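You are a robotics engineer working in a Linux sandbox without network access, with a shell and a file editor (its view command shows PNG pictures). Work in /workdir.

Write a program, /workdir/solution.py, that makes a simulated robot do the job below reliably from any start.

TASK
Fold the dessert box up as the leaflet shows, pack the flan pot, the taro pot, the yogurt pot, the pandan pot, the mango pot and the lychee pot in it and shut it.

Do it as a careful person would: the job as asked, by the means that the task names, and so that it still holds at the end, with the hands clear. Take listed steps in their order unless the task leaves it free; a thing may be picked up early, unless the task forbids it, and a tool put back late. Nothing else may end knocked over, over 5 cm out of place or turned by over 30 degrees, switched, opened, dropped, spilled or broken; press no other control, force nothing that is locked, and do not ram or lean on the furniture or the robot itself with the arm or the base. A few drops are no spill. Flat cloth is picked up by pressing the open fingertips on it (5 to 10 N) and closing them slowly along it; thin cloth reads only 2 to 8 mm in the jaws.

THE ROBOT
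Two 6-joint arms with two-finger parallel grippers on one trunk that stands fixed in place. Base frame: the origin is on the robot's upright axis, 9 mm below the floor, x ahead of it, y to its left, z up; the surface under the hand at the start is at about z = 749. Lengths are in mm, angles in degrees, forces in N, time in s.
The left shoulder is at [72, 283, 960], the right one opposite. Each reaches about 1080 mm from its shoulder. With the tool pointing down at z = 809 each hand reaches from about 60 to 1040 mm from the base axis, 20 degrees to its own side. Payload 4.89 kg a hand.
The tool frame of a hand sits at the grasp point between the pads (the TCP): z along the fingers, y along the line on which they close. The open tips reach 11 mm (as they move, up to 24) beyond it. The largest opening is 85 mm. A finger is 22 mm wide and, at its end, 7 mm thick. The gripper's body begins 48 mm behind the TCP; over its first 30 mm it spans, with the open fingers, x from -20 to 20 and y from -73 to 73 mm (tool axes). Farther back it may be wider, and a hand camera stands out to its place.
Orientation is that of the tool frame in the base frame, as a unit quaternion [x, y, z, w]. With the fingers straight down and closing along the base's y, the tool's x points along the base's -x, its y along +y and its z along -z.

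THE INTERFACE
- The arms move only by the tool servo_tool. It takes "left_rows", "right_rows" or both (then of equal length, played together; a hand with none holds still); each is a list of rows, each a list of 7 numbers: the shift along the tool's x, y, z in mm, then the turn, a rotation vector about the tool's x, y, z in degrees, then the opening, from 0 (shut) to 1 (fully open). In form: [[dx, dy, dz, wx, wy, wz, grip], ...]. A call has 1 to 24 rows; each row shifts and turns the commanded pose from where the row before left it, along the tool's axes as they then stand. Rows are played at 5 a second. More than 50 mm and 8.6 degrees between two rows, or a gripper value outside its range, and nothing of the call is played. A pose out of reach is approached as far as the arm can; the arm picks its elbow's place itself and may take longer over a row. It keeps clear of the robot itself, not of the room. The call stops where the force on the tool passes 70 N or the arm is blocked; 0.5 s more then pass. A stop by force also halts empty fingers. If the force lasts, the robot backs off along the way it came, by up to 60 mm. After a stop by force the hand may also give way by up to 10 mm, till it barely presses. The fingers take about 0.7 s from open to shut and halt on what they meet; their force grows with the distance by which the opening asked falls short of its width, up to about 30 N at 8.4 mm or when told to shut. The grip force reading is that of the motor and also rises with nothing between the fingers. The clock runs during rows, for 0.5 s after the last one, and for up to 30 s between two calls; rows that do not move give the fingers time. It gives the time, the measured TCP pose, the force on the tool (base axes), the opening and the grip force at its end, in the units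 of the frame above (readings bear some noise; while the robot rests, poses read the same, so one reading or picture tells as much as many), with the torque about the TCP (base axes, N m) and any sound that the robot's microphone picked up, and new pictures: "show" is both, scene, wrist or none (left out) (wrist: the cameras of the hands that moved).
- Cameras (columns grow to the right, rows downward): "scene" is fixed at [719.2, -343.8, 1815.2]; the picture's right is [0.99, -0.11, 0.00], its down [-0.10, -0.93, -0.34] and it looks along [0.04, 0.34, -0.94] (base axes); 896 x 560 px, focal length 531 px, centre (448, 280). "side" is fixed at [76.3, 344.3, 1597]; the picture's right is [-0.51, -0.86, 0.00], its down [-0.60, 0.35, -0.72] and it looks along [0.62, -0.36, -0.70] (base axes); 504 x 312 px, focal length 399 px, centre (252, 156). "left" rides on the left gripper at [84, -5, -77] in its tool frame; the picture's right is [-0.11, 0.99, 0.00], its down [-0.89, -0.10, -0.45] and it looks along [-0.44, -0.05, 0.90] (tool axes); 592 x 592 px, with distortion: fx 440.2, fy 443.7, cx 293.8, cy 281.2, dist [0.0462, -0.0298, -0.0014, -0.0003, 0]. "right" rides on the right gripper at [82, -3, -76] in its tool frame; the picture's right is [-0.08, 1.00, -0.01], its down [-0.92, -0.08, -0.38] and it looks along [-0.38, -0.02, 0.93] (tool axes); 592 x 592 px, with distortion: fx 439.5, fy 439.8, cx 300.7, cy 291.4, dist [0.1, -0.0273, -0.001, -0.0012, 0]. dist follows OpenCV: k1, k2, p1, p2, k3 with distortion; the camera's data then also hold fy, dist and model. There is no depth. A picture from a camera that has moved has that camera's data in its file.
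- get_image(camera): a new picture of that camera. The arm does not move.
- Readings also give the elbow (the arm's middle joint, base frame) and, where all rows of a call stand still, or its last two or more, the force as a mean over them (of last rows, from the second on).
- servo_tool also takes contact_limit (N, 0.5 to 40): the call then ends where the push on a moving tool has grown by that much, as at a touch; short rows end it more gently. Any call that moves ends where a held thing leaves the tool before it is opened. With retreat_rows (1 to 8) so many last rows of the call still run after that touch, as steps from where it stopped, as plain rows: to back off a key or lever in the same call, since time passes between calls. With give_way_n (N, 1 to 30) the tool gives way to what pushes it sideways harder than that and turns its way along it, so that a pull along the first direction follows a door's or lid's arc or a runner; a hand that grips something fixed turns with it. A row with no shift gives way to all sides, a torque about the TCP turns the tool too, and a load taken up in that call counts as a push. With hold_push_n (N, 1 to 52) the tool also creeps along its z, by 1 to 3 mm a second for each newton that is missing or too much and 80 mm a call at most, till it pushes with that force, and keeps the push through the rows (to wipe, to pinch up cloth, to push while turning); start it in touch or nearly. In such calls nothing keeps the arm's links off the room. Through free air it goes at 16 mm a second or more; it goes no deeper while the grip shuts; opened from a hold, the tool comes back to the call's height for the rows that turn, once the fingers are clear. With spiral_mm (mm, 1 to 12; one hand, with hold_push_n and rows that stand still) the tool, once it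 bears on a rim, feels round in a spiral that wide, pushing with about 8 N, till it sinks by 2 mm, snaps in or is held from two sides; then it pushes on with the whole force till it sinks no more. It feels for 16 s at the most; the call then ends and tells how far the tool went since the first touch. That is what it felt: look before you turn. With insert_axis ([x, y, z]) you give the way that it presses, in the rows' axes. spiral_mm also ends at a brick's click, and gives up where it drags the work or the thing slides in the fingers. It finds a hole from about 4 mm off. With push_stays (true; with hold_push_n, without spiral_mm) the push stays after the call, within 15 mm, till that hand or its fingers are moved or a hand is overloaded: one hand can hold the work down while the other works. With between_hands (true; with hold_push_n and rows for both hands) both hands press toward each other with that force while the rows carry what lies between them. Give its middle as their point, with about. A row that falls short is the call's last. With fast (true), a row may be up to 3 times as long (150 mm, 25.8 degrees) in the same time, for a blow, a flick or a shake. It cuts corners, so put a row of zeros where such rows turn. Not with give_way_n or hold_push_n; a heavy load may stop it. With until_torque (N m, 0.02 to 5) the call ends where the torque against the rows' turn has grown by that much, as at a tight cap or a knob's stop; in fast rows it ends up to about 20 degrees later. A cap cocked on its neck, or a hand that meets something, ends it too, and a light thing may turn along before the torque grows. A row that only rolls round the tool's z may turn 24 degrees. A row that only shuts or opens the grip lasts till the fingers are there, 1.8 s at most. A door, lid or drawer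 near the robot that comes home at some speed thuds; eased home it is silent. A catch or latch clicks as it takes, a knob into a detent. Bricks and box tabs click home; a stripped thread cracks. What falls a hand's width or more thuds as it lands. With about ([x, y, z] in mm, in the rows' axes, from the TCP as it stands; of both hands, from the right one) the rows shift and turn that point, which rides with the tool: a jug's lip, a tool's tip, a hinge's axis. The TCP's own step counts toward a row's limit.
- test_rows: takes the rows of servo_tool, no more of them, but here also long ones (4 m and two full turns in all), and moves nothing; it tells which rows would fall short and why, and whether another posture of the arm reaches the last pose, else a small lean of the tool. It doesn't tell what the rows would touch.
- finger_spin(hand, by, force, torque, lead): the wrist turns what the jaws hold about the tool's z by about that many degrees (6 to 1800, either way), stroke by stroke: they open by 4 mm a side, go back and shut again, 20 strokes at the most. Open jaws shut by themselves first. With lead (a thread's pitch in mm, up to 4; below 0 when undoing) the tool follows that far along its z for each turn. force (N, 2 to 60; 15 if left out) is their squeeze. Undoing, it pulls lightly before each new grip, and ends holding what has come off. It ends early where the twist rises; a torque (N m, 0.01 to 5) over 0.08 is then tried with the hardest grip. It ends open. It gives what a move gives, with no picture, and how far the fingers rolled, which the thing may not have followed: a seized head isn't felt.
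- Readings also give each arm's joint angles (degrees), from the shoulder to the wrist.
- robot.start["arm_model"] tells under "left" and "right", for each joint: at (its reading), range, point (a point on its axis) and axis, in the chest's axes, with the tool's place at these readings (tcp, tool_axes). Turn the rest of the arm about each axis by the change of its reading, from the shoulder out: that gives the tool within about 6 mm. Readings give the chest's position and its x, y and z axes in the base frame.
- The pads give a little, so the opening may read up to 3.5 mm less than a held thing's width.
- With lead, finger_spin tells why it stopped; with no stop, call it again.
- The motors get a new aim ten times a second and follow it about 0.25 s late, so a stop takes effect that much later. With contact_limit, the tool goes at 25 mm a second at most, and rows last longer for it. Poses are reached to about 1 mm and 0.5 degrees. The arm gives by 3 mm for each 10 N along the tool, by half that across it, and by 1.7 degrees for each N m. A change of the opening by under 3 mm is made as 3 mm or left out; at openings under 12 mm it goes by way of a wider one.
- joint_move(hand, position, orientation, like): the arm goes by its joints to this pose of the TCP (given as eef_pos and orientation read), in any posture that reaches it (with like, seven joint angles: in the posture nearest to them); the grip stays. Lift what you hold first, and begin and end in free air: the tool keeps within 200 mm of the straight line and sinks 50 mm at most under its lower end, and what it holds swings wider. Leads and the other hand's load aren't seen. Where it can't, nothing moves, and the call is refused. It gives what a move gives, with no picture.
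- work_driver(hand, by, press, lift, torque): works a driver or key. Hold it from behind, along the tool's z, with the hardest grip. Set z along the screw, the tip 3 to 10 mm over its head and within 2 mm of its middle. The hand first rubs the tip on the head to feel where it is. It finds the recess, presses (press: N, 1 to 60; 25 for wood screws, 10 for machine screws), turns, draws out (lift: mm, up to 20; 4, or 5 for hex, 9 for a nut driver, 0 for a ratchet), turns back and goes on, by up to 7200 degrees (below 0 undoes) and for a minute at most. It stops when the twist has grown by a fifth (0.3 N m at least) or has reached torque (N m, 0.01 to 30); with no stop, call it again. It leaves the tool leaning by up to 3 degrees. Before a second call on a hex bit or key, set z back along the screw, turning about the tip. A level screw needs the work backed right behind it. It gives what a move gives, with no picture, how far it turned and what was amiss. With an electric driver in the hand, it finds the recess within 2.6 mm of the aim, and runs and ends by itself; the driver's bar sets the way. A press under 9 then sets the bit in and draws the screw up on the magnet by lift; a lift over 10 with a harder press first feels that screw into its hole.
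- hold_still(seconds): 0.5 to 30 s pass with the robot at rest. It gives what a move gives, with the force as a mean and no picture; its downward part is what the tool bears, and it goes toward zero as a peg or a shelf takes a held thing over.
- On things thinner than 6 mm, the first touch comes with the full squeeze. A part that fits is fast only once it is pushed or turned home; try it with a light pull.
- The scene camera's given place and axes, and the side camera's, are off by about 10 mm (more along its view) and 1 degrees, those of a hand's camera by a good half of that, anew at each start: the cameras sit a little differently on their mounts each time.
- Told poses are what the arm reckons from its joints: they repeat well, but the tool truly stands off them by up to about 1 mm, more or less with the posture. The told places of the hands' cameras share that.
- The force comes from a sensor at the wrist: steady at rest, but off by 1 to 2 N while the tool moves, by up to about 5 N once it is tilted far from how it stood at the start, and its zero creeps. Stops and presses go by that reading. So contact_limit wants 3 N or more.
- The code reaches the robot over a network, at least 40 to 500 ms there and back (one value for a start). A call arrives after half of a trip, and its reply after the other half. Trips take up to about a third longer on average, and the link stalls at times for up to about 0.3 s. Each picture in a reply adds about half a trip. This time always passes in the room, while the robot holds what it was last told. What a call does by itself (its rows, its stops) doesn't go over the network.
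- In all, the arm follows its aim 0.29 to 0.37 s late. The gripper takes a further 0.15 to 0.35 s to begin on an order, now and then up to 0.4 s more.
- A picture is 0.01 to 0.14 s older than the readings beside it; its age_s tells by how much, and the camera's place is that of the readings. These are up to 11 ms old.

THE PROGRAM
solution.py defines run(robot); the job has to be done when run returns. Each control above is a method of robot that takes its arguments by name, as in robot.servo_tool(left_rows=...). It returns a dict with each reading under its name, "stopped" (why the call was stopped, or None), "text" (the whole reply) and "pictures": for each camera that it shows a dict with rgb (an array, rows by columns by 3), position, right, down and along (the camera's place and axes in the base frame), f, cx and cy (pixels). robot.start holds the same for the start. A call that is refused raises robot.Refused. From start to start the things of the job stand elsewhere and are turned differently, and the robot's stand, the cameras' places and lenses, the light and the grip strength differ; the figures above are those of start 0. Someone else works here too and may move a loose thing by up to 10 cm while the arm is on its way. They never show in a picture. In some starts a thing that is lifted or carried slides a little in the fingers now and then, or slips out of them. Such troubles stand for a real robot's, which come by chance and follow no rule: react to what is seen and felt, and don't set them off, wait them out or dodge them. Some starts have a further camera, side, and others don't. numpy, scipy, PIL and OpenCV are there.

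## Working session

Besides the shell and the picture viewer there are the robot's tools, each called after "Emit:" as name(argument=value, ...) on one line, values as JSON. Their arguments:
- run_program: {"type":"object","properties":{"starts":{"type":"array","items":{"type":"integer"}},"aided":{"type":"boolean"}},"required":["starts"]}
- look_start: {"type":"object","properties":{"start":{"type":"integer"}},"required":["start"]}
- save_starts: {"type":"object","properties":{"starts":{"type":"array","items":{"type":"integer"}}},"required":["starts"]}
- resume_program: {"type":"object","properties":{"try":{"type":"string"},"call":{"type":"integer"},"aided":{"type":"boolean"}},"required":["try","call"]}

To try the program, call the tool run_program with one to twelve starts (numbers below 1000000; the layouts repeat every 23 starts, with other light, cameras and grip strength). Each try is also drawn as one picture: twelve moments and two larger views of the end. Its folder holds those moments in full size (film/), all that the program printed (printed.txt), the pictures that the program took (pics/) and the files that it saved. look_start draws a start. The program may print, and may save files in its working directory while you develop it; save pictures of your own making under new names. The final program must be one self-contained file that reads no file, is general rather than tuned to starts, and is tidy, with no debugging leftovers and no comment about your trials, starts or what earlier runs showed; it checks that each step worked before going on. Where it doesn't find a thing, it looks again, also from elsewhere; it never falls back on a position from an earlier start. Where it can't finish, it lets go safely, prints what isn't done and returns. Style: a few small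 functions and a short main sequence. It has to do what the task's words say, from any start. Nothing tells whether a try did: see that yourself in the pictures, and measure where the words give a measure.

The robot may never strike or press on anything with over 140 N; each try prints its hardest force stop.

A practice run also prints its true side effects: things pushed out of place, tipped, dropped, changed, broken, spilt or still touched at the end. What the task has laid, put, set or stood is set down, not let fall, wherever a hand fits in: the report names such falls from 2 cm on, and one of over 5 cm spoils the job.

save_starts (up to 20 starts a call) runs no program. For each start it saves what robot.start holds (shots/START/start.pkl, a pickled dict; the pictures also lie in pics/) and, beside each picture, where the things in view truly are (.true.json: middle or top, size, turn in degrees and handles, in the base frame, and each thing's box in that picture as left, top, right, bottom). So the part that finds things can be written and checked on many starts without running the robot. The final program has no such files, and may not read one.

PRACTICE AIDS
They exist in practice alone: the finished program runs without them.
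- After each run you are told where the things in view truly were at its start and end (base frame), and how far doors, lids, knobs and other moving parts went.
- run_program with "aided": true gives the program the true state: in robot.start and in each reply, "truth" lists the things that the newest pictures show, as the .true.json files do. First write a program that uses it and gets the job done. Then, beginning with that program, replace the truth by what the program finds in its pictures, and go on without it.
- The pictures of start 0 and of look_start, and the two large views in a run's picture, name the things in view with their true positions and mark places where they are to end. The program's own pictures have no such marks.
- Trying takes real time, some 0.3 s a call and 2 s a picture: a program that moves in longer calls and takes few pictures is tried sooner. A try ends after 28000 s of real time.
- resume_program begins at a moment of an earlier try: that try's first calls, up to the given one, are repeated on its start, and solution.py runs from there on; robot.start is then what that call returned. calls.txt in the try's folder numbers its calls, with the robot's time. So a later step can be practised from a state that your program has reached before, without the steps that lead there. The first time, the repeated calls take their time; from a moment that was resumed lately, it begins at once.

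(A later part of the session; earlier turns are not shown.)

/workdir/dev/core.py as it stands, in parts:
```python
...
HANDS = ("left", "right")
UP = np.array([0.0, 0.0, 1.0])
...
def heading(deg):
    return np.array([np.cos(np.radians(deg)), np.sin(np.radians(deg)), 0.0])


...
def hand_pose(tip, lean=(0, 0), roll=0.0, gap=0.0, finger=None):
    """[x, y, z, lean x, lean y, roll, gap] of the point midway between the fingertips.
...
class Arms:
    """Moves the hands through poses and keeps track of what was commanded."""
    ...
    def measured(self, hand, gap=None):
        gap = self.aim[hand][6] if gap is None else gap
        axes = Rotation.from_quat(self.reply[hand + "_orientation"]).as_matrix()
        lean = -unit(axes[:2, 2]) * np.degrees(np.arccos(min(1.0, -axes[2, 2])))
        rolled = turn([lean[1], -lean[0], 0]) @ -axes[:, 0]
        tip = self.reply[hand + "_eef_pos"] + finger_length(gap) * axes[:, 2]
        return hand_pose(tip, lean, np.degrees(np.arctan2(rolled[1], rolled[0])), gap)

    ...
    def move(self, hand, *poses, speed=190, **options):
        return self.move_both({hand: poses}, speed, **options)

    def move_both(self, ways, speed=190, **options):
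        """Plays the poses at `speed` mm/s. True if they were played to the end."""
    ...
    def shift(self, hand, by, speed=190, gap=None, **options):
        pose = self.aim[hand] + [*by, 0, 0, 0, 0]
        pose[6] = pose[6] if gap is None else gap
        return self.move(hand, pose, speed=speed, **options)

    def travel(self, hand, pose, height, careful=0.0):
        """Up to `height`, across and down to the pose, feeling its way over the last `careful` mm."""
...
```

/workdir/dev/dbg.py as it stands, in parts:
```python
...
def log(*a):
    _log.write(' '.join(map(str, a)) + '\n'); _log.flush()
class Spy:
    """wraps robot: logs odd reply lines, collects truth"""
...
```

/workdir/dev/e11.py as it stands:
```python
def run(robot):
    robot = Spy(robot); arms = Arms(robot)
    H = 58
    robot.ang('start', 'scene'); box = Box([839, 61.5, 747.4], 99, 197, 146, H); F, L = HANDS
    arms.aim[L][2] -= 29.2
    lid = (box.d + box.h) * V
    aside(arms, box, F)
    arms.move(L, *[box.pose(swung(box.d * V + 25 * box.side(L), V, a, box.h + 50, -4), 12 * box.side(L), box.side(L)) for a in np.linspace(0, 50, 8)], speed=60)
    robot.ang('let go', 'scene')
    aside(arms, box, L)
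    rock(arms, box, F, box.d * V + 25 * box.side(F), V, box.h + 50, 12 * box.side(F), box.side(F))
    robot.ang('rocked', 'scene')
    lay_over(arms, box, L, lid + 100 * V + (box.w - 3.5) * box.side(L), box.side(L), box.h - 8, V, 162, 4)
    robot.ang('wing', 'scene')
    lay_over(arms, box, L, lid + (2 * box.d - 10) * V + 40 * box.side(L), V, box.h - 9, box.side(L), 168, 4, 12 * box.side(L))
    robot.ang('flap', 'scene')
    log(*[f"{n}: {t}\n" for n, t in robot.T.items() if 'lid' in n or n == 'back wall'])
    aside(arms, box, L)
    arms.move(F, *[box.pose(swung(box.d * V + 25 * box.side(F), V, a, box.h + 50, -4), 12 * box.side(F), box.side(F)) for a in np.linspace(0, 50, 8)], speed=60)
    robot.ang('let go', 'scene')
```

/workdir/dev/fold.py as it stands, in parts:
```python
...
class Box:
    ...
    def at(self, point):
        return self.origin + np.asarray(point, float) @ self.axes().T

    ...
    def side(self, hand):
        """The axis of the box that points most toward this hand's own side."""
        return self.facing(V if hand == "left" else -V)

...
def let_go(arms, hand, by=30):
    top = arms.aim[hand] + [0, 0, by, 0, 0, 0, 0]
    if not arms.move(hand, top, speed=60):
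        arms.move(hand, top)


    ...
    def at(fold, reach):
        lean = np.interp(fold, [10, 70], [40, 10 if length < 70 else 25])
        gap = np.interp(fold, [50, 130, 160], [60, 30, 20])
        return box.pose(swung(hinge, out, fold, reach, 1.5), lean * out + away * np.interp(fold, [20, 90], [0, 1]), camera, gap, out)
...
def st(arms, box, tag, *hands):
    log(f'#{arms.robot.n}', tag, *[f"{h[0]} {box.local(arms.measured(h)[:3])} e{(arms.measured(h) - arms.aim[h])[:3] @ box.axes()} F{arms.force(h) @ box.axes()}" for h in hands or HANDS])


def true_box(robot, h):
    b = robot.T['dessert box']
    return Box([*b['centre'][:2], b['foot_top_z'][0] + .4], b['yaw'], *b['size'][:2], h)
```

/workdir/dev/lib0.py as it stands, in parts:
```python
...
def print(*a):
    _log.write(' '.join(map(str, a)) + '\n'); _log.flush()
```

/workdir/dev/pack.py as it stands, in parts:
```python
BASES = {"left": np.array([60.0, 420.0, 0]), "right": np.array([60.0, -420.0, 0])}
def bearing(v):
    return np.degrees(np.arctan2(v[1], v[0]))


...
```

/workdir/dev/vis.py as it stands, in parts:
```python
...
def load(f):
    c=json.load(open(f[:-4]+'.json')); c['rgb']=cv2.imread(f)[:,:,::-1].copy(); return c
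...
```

View /workdir/runs/030_start5/film.png

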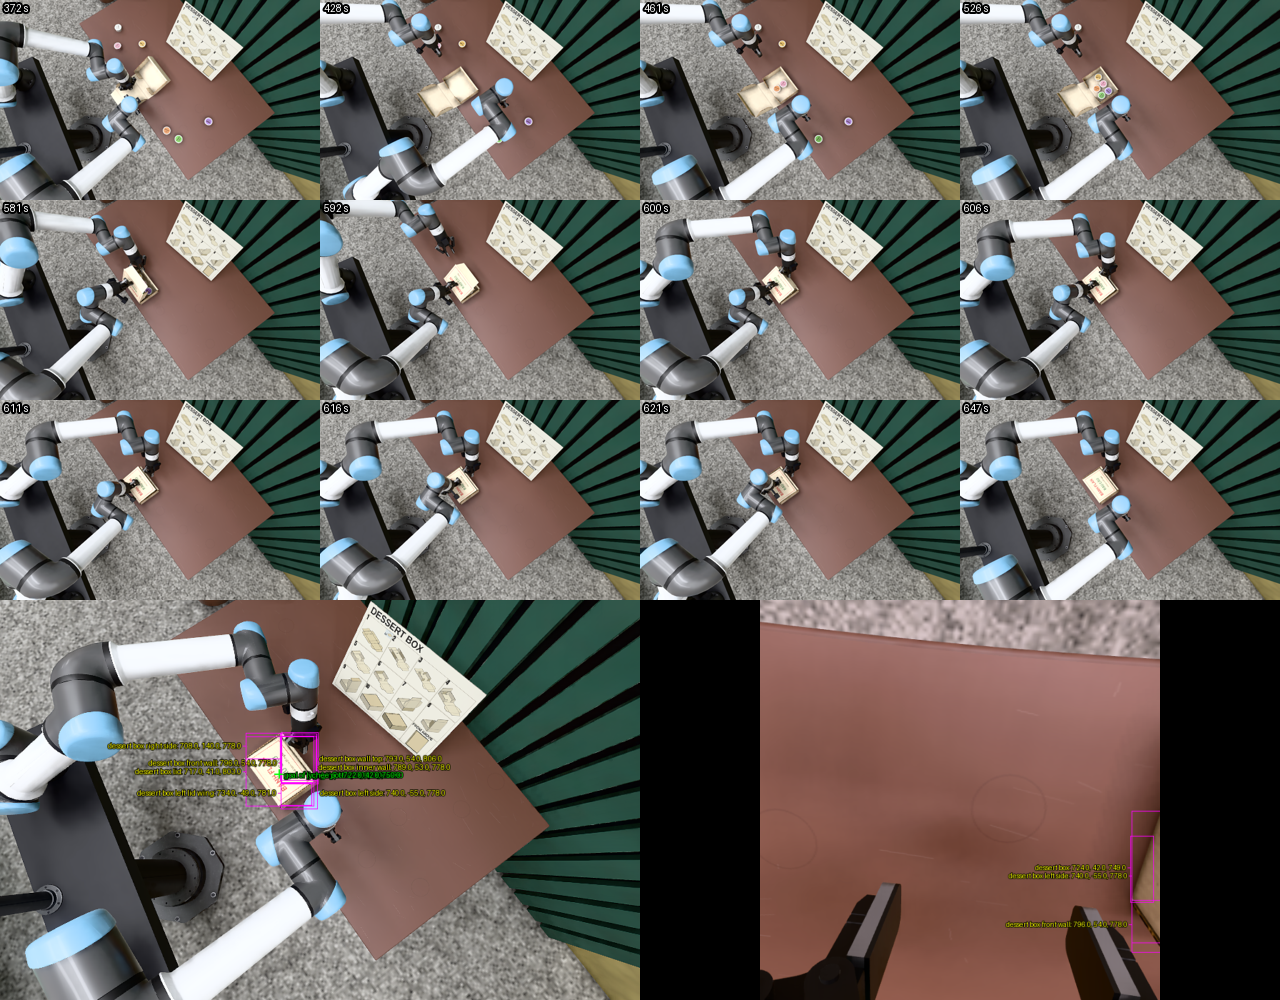

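```bash
cd /workdir && cat > dev/truth.py <<'EOF'
import json,glob,numpy as np
def truth(n):
    T={}
    for f in glob.glob(f'/workdir/shots/{n}/pics/*.true.json'):
        d=json.load(open(f)); d=d['things'] if isinstance(d,dict) else d
        for t in d: T[t['name'].replace('dessert box ','')]=t
    return T
EOF
python3 - <<'EOF'
import sys; sys.path.insert(0,'dev')
from truth import *
for n in range(40):
    T=truth(n); b=T['dessert box']; c=np.array(b['centre'][:2]); W,D=b['size'][:2]
    def L(k):
        r=[2*np.linalg.norm(np.subtract(t['centre'],t['pivot'])[:2]) for m,t in T.items() if m.endswith(k) and 'pivot' in t]
        return f'{np.mean(r):5.1f}' if r else '    -'
    def P(k):
        return f"{np.linalg.norm(np.array(T[k]['pivot'][:2])-c)-D/2:5.1f}" if k in T else '    -'
    print(f'{n:2}',W,D,'side',L('side'),'fw',L('front wall'),'iw',L('inner wall'),'bw',L('back wall'),'lid',L('lid'),'flap',L('flap'),'wing',L('wing'),'fe',L('front ear'),'be',L('back ear'),'| piv lid',P('lid'),'flap',P('lid flap'),'iw',P('inner wall'),[t['size'][::2] for k,t in T.items() if k.endswith('pot')][0],c,b['yaw'])
EOF
```

```text
 0 212.0 148.0 side  53.1 fw     - iw  52.5 bw  50.6 lid 137.2 flap  42.4 wing  38.5 fe     - be  57.6 | piv lid  52.5 flap 190.7 iw  57.9 [47.0, 24.0] [788.  56.] -161.0
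 1 204.0 147.0 side  56.6 fw  56.3 iw  54.6 bw     - lid     - flap  46.2 wing  41.8 fe  60.3 be  58.9 | piv lid     - flap 192.6 iw  62.4 [53.0, 23.0] [782. 123.] -173.0
 2 212.0 160.0 side  58.0 fw  58.0 iw  58.0 bw     - lid     - flap     - wing  44.7 fe  64.0 be  60.0 | piv lid     - flap     - iw  64.0 [45.0, 24.0] [802. 145.] 179.0
 3 188.0 161.0 side  51.1 fw     - iw     - bw  51.1 lid 150.6 flap  42.2 wing  38.4 fe  58.3 be  55.6 | piv lid  50.5 flap 201.6 iw     - [50.0, 25.0] [ 770. -167.] 149.0
 4 206.0 153.0 side     - fw     - iw     - bw     - lid 142.4 flap  42.2 wing  40.2 fe     - be  56.1 | piv lid  50.9 flap 194.3 iw     - [47.0, 25.0] [808. 219.] 176.0
 5 197.0 146.0 side  58.0 fw     - iw  58.0 bw  58.0 lid 136.0 flap  48.0 wing  44.7 fe  60.0 be  60.1 | piv lid  58.0 flap 194.0 iw  64.0 [50.0, 25.0] [745.  86.] -179.0
 6 198.0 159.0 side  52.0 fw  52.0 iw  50.0 bw     - lid 150.2 flap  44.0 wing  40.2 fe  60.1 be     - | piv lid  51.7 flap 200.9 iw  58.7 [49.0, 25.0] [ 746. -188.] 177.0
 7 212.0 161.0 side  51.0 fw  49.0 iw  49.0 bw     - lid 151.0 flap     - wing  38.1 fe  63.6 be  56.9 | piv lid  51.1 flap     - iw  57.2 [46.0, 23.0] [762.  18.] 169.0
 8 205.0 155.0 side     - fw     - iw  59.7 bw  60.2 lid 146.5 flap  49.5 wing  47.5 fe  61.6 be  58.2 | piv lid  59.8 flap 205.3 iw  65.8 [51.0, 23.0] [794.   6.] -166.0
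 9 206.0 158.0 side  60.2 fw  61.6 iw  59.7 bw     - lid     - flap     - wing  47.5 fe  61.6 be     - | piv lid     - flap     - iw  67.1 [47.0, 22.0] [759.  36.] -168.0
10 199.0 158.0 side  53.9 fw  53.9 iw  52.0 bw  53.9 lid 148.9 flap     - wing  42.2 fe     - be  59.1 | piv lid  52.8 flap     - iw  61.0 [46.0, 24.0] [ 769. -149.] -158.0
11 197.0 161.0 side  58.3 fw  60.2 iw  58.3 bw     - lid     - flap     - wing     - fe  60.9 be  59.5 | piv lid     - flap     - iw  66.4 [46.0, 23.0] [820. 108.] 159.0
12 204.0 150.0 side     - fw  50.1 iw  48.4 bw     - lid     - flap  41.2 wing  37.2 fe  60.4 be  55.6 | piv lid     - flap 189.5 iw  57.5 [48.0, 25.0] [760.   3.] -151.0
13 197.0 156.0 side  51.6 fw     - iw     - bw  51.6 lid 146.0 flap  41.6 wing  39.5 fe  60.0 be  56.0 | piv lid  51.4 flap 197.4 iw     - [50.0, 24.0] [ 761. -253.] 144.0
14 209.0 148.0 side     - fw     - iw     - bw  52.5 lid 137.8 flap  44.0 wing  39.6 fe     - be  58.9 | piv lid  52.9 flap 190.5 iw     - [49.0, 26.0] [ 824. -179.] 140.0
15 203.0 157.0 side  52.8 fw     - iw     - bw  52.8 lid 148.4 flap  42.8 wing  39.9 fe     - be  58.4 | piv lid  52.7 flap 200.3 iw     - [49.0, 23.0] [829.  -3.] 143.0
16 180.0 160.0 side  53.1 fw     - iw     - bw  53.1 lid 150.5 flap  44.3 wing  41.2 fe  54.4 be  59.5 | piv lid  53.5 flap 204.0 iw     - [46.0, 25.0] [747. -94.] -161.0
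17 207.0 143.0 side     - fw     - iw     - bw     - lid     - flap     - wing     - fe     - be     - | piv lid     - flap     - iw     - [51.0, 23.0] [790.  76.] 161.0
18 195.0 154.0 side  52.5 fw     - iw     - bw     - lid     - flap     - wing  38.5 fe     - be  58.8 | piv lid     - flap     - iw     - [48.0, 23.0] [782.  43.] -163.0
19 189.0 159.0 side  58.1 fw     - iw     - bw  56.9 lid 149.3 flap  48.4 wing  43.5 fe  56.6 be  58.4 | piv lid  55.5 flap 204.6 iw     - [48.0, 25.0] [782. 355.] 141.0
20 195.0 143.0 side     - fw  57.7 iw  55.8 bw     - lid 131.9 flap  47.5 wing  44.9 fe  59.7 be  58.2 | piv lid  57.5 flap 190.7 iw  63.8 [47.0, 25.0] [790. 172.] -165.0
21 196.0 149.0 side  52.8 fw  51.0 iw  51.0 bw     - lid     - flap     - wing  40.5 fe  59.1 be  58.1 | piv lid     - flap     - iw  58.8 [51.0, 24.0] [777. -45.] -26.0
22 194.0 145.0 side  55.0 fw     - iw     - bw  55.0 lid 136.7 flap  44.9 wing  41.0 fe  59.5 be  58.8 | piv lid  54.0 flap 189.4 iw     - [51.0, 24.0] [775. -52.] 20.0
23 212.0 148.0 side  52.5 fw     - iw  50.6 bw  52.5 lid 139.1 flap  44.3 wing  38.5 fe  65.1 be  57.6 | piv lid  51.5 flap 189.7 iw  58.8 [47.0, 24.0] [788.  55.] -161.0
24 204.0 147.0 side  56.6 fw  56.3 iw  54.6 bw     - lid     - flap  46.2 wing  41.8 fe  60.3 be  58.9 | piv lid     - flap 192.6 iw  62.4 [53.0, 23.0] [782. 123.] -173.0
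25 212.0 160.0 side  58.0 fw  58.0 iw  58.0 bw     - lid     - flap  48.0 wing  44.7 fe  64.0 be  60.0 | piv lid     - flap 208.0 iw  64.0 [45.0, 24.0] [802. 145.] 179.0
26 188.0 161.0 side  51.1 fw     - iw     - bw  51.1 lid 150.6 flap  42.2 wing  38.4 fe  56.6 be  55.6 | piv lid  50.5 flap 201.6 iw     - [50.0, 25.0] [ 770. -167.] 149.0
27 206.0 153.0 side  52.2 fw     - iw  50.2 bw     - lid 142.4 flap  42.2 wing  40.2 fe  60.3 be  56.1 | piv lid  50.9 flap 194.3 iw  58.0 [47.0, 25.0] [808. 219.] 176.0
28 197.0 146.0 side     - fw  58.0 iw  58.0 bw     - lid 136.0 flap  48.0 wing  44.7 fe  60.0 be     - | piv lid  58.0 flap 194.0 iw  64.0 [50.0, 25.0] [745.  86.] -179.0
29 198.0 159.0 side  52.0 fw  52.0 iw  50.0 bw     - lid     - flap     - wing  40.2 fe  60.1 be  58.0 | piv lid     - flap     - iw  58.7 [49.0, 25.0] [ 746. -188.] 177.0
30 212.0 161.0 side  51.0 fw  49.0 iw  49.0 bw     - lid 151.0 flap  40.8 wing  38.1 fe  63.6 be     - | piv lid  51.1 flap 201.9 iw  57.2 [46.0, 23.0] [762.  18.] 169.0
31 205.0 155.0 side  59.7 fw  59.7 iw  59.7 bw     - lid     - flap     - wing  47.5 fe  60.9 be  58.2 | piv lid     - flap     - iw  65.8 [51.0, 23.0] [794.   6.] -166.0
32 206.0 158.0 side     - fw  61.6 iw  59.7 bw     - lid 147.1 flap  53.0 wing  47.5 fe  61.6 be     - | piv lid  60.3 flap 207.6 iw  67.1 [47.0, 22.0] [759.  36.] -168.0
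33 199.0 158.0 side  53.9 fw     - iw  52.0 bw  53.9 lid 148.9 flap     - wing  42.2 fe  60.2 be  59.1 | piv lid  52.8 flap     - iw  61.0 [46.0, 24.0] [ 769. -149.] -158.0
34 197.0 161.0 side  58.3 fw  60.2 iw     - bw     - lid 151.9 flap  49.4 wing  45.8 fe  60.9 be  59.5 | piv lid  59.1 flap 210.1 iw     - [46.0, 23.0] [820. 108.] 159.0
35 204.0 150.0 side  50.1 fw  50.1 iw  48.4 bw  50.1 lid     - flap     - wing  37.2 fe  60.8 be  55.6 | piv lid     - flap     - iw  57.5 [48.0, 25.0] [760.   3.] -151.0
36 197.0 156.0 side  51.6 fw     - iw     - bw  51.6 lid 146.0 flap  41.6 wing  39.5 fe  60.0 be  56.0 | piv lid  51.4 flap 197.4 iw     - [50.0, 24.0] [ 761. -253.] 144.0
37 209.0 148.0 side  52.5 fw  53.8 iw     - bw     - lid 137.8 flap  44.0 wing  39.7 fe  63.8 be  58.4 | piv lid  52.9 flap 190.5 iw     - [49.0, 26.0] [ 824. -179.] 140.0
38 203.0 157.0 side     - fw     - iw     - bw  52.8 lid 148.4 flap  42.8 wing  39.9 fe  61.2 be  59.2 | piv lid  52.7 flap 200.3 iw     - [49.0, 23.0] [829.  -3.] 143.0
39 180.0 160.0 side  53.1 fw  53.1 iw  52.5 bw     - lid 150.5 flap     - wing  41.2 fe  54.4 be  59.5 | piv lid  53.5 flap     - iw  59.8 [46.0, 25.0] [747. -94.] -161.0
```

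```bash
cd /workdir
python3 - <<'EOF'
import pickle
s=pickle.load(open('shots/0/start.pkl','rb'))
print(s.keys()); print(s['arm_model']['left']); p=s['pictures']['left']; print({k:(v if k!='rgb' else (v.shape,v.dtype)) for k,v in p.items()})
import numpy as np
from scipy.spatial.transform import Rotation as R
for n in range(0,40,3):
    s=pickle.load(open(f'shots/{n}/start.pkl','rb'))
    o=[]
    for h in('left','right'):
        A=R.from_quat(s[h+'_orientation']).as_matrix(); p=s['pictures'][h]
        o+=[np.round(A.T@(np.array(p['position'])-s[h+'_eef_pos'])),np.round(A.T@p['along'],2),round(p['f']),np.round(s[h+'_eef_pos'])]
    print(n,*o)
EOF
```

```text
dict_keys(['stopped', 'text', 't', 'left_eef_pos', 'left_orientation', 'left_contact_force', 'left_torque', 'left_finger_gap', 'left_finger_force', 'left_joint angles', 'left_elbow', 'right_eef_pos', 'right_orientation', 'right_contact_force', 'right_torque', 'right_finger_gap', 'right_finger_force', 'right_joint angles', 'right_elbow', 'chest position', 'chest axes', 'pictures', 'arm_model'])
{'at': [-5.06, 8.19, 0.0, 92.63, 100.84, 89.99, -5.02], 'range': [[-170.0, 170.0], [-95.0, 112.0], [0.0, 0.0], [2.0, 164.0], [-66.0, 273.0], [-170.0, 170.0], [-175.0, 175.0]], 'point': [[60.0, 420.0, 0.0], [72.2, 282.5, 0.0], [72.2, 282.5, 0.0], [121.0, 418.4, 420.7], [504.5, 452.3, 347.1], [515.7, 325.8, 347.1], [615.3, 334.6, 247.1]], 'axis': [[0.0, 0.0, -1.0], [-0.0882, 0.9961, 0.0], [0.0, 0.0, 0.0], [-0.0882, 0.9961, 0.0], [0.0882, -0.9961, 0.0], [0.9961, 0.0882, 0.0002], [-0.0003, 0.0001, 1.0]], 'slides': [False, False, False, False, False, False, False], 'tcp': [615.4, 334.6, 105.0], 'tool_axes': [[-1.0, -0.0007, -0.0003], [-0.0007, 1.0, -0.0001], [0.0003, -0.0001, -1.0]]}
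{'position': array([ 531.9,  329.4, 1143.1]), 'right': array([ 0.1124,  0.9937, -0.0057]), 'down': array([ 0.8898, -0.0982,  0.4456]), 'along': array([ 0.4422, -0.0552, -0.8952]), 'f': 440.2, 'cx': 293.8, 'cy': 281.2, 'fy': 443.7, 'dist': array([ 0.0462, -0.0298, -0.0014, -0.0003,  0.    ]), 'model': 'radial', 'age_s': 0.043, 'rgb': ((592, 592, 3), dtype('uint8'))}
0 [ 83.  -5. -78.] [-0.44 -0.06  0.9 ] 440 [ 615.  335. 1065.] [ 82.  -2. -76.] [-0.38 -0.02  0.93] 440 [ 674. -208. 1014.]
3 [ 78.  -6. -80.] [-0.45  0.02  0.89] 448 [ 555.   79. 1010.] [ 85.  -4. -78.] [-0.38  0.02  0.92] 442 [ 575. -428. 1037.]
6 [ 76.  -4. -75.] [-0.36  0.05  0.93] 436 [ 557.   60. 1040.] [ 80.  -3. -75.] [-0.39 -0.05  0.92] 447 [ 622. -480. 1083.]
9 [ 84.   1. -77.] [-0.39 -0.05  0.92] 488 [ 656.  169. 1052.] [ 85.  -4. -80.] [-0.4   0.05  0.91] 483 [ 536. -326. 1052.]
12 [ 77.  -5. -79.] [-0.36 -0.05  0.93] 478 [ 649.  222. 1001.] [ 78.   0. -75.] [-0.42  0.04  0.91] 453 [ 666. -328. 1016.]
15 [ 81.  -4. -76.] [-0.43  0.06  0.9 ] 402 [ 521.  204. 1068.] [ 83.  -2. -76.] [-0.47  0.06  0.88] 515 [ 730. -333.  988.]
18 [ 83.  -4. -75.] [-0.48  0.01  0.88] 412 [ 383.  618. 1037.] [ 81.   6. -80.] [-0.42  0.05  0.91] 513 [ 520. -210. 1068.]
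21 [ 81.   6. -74.] [-0.48  0.02  0.88] 400 [ 548.  259. 1017.] [ 76.   8. -74.] [-0.36  0.06  0.93] 404 [ 609. -320. 1063.]
24 [ 79.  -7. -79.] [-0.49 -0.04  0.87] 501 [ 577.  250. 1056.] [ 86.  -4. -79.] [-0.42  0.06  0.91] 464 [ 529. -186. 1043.]
27 [ 83.  -7. -80.] [-0.48 -0.06  0.87] 438 [503. 461. 972.] [ 80.   3. -76.] [-0.45  0.07  0.89] 476 [ 548. -118. 1000.]
30 [ 78.  -4. -76.] [-0.43 -0.05  0.9 ] 421 [600. 183. 983.] [ 76.   1. -76.] [-0.42 -0.04  0.91] 460 [ 665. -254.  998.]
33 [ 84.   0. -78.] [-0.45 -0.05  0.89] 454 [ 535.  166. 1057.] [ 77.   3. -80.] [-0.44  0.04  0.9 ] 412 [ 562. -392. 1025.]
36 [ 85.  -1. -78.] [-0.43  0.03  0.9 ] 445 [ 560.  -12. 1046.] [ 80.   4. -79.] [-0.49 -0.06  0.87] 448 [ 486. -488. 1082.]
39 [ 75.  -1. -76.] [-0.45 -0.04  0.89] 429 [544. 136. 983.] [ 82.   3. -77.] [-0.47 -0.03  0.88] 488 [ 622. -343.  979.]
```

```bash
cd /workdir && cat > dev/e16.py <<'EOF'


def run(robot):
    import pickle
    robot = Spy(robot); arms = Arms(robot)
    shots = []
    def snap(tag, hands=HANDS):
        for h in hands:
            shots.append((tag, h, robot.get_image(camera=h)['pictures'][h]))
    sign = dict(left=1, right=-1)
    for x, y in ((650, 615), (820, 615), (820, 255), (650, 255)):
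        arms.move_both({h: [hand_pose([x, sign[h] * y, 1120], roll=-90 * sign[h], gap=85)] * 2 for h in HANDS}, 240)
        snap('survey')
    box = true_box(robot, 55)
    for k in (-1, 1):
        ways = {}
        for h in HANDS:
            end = box.side(h)
            eye = box.at(55 * V + 150 * end)
            roll = k * 85 * sign[h] + bearing(eye - BASES[h])
            ways[h] = [hand_pose(eye + (40 if k < 0 else 50) * heading(roll) + 190 * UP + (k < 0) * sign[h] * 70 * V, roll=roll, gap=85)] * 2
        for h in HANDS:
            o = HANDS[h == 'left']
            arms.move_both({h: ways[h], o: [hand_pose([600, box.origin[1] + sign[o] * 450, 1000], roll=ways[o][0][5], gap=85)]}, 240); snap('low', [h])
    hand = 'left' if box.origin[1] > 0 else 'right'
    o = HANDS[hand == 'left']
    arms.move(o, hand_pose([600, box.origin[1] + sign[o] * 450, 1000], gap=85))
    arms.travel(hand, hand_pose(box.at(20 * UP)), box.origin[2] + 85)
    arms.shift(hand, -30 * UP, speed=20, contact_limit=5); st(arms, box, 'touch', hand); log(arms.reply['stopped'])
    touch = arms.measured(hand)[2]
    arms.shift(hand, -13 * UP, speed=30); st(arms, box, 'press', hand)
    press = arms.measured(hand)[2]
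    let_go(arms, hand, 100)
    pots = sorted([t['centre'] for n, t in robot.T.items() if n.endswith('pot')], key=lambda c: c[1])
    for h, c in (('right', pots[0]), ('left', pots[-1])):
        c = np.array([*c[:2], box.origin[2]])
        far = np.linalg.norm((c - BASES[h])[:2])
        roll = bearing(c - BASES[h]) + (0 if far > 860 else -90 * sign[h])
        tip = c + 60 * heading(roll) + 70 * UP if far <= 860 else c - (far - 870) * heading(roll) + 130 * UP
        arms.travel(h, hand_pose(tip, roll=roll, gap=85), box.origin[2] + 110); snap('pot', [h])
        arms.move(h, hand_pose([600, box.origin[1] + sign[h] * 450, 900], roll=roll, gap=85))
    snap('scene', ['scene'])
    pickle.dump(dict(shots=shots, T=robot.T, touch=touch, press=press), open('data.pkl', 'wb'))
EOF
cat dev/core.py dev/dbg.py dev/fold.py dev/pack.py dev/e16.py > solution.py
```

```text
(no output)
```

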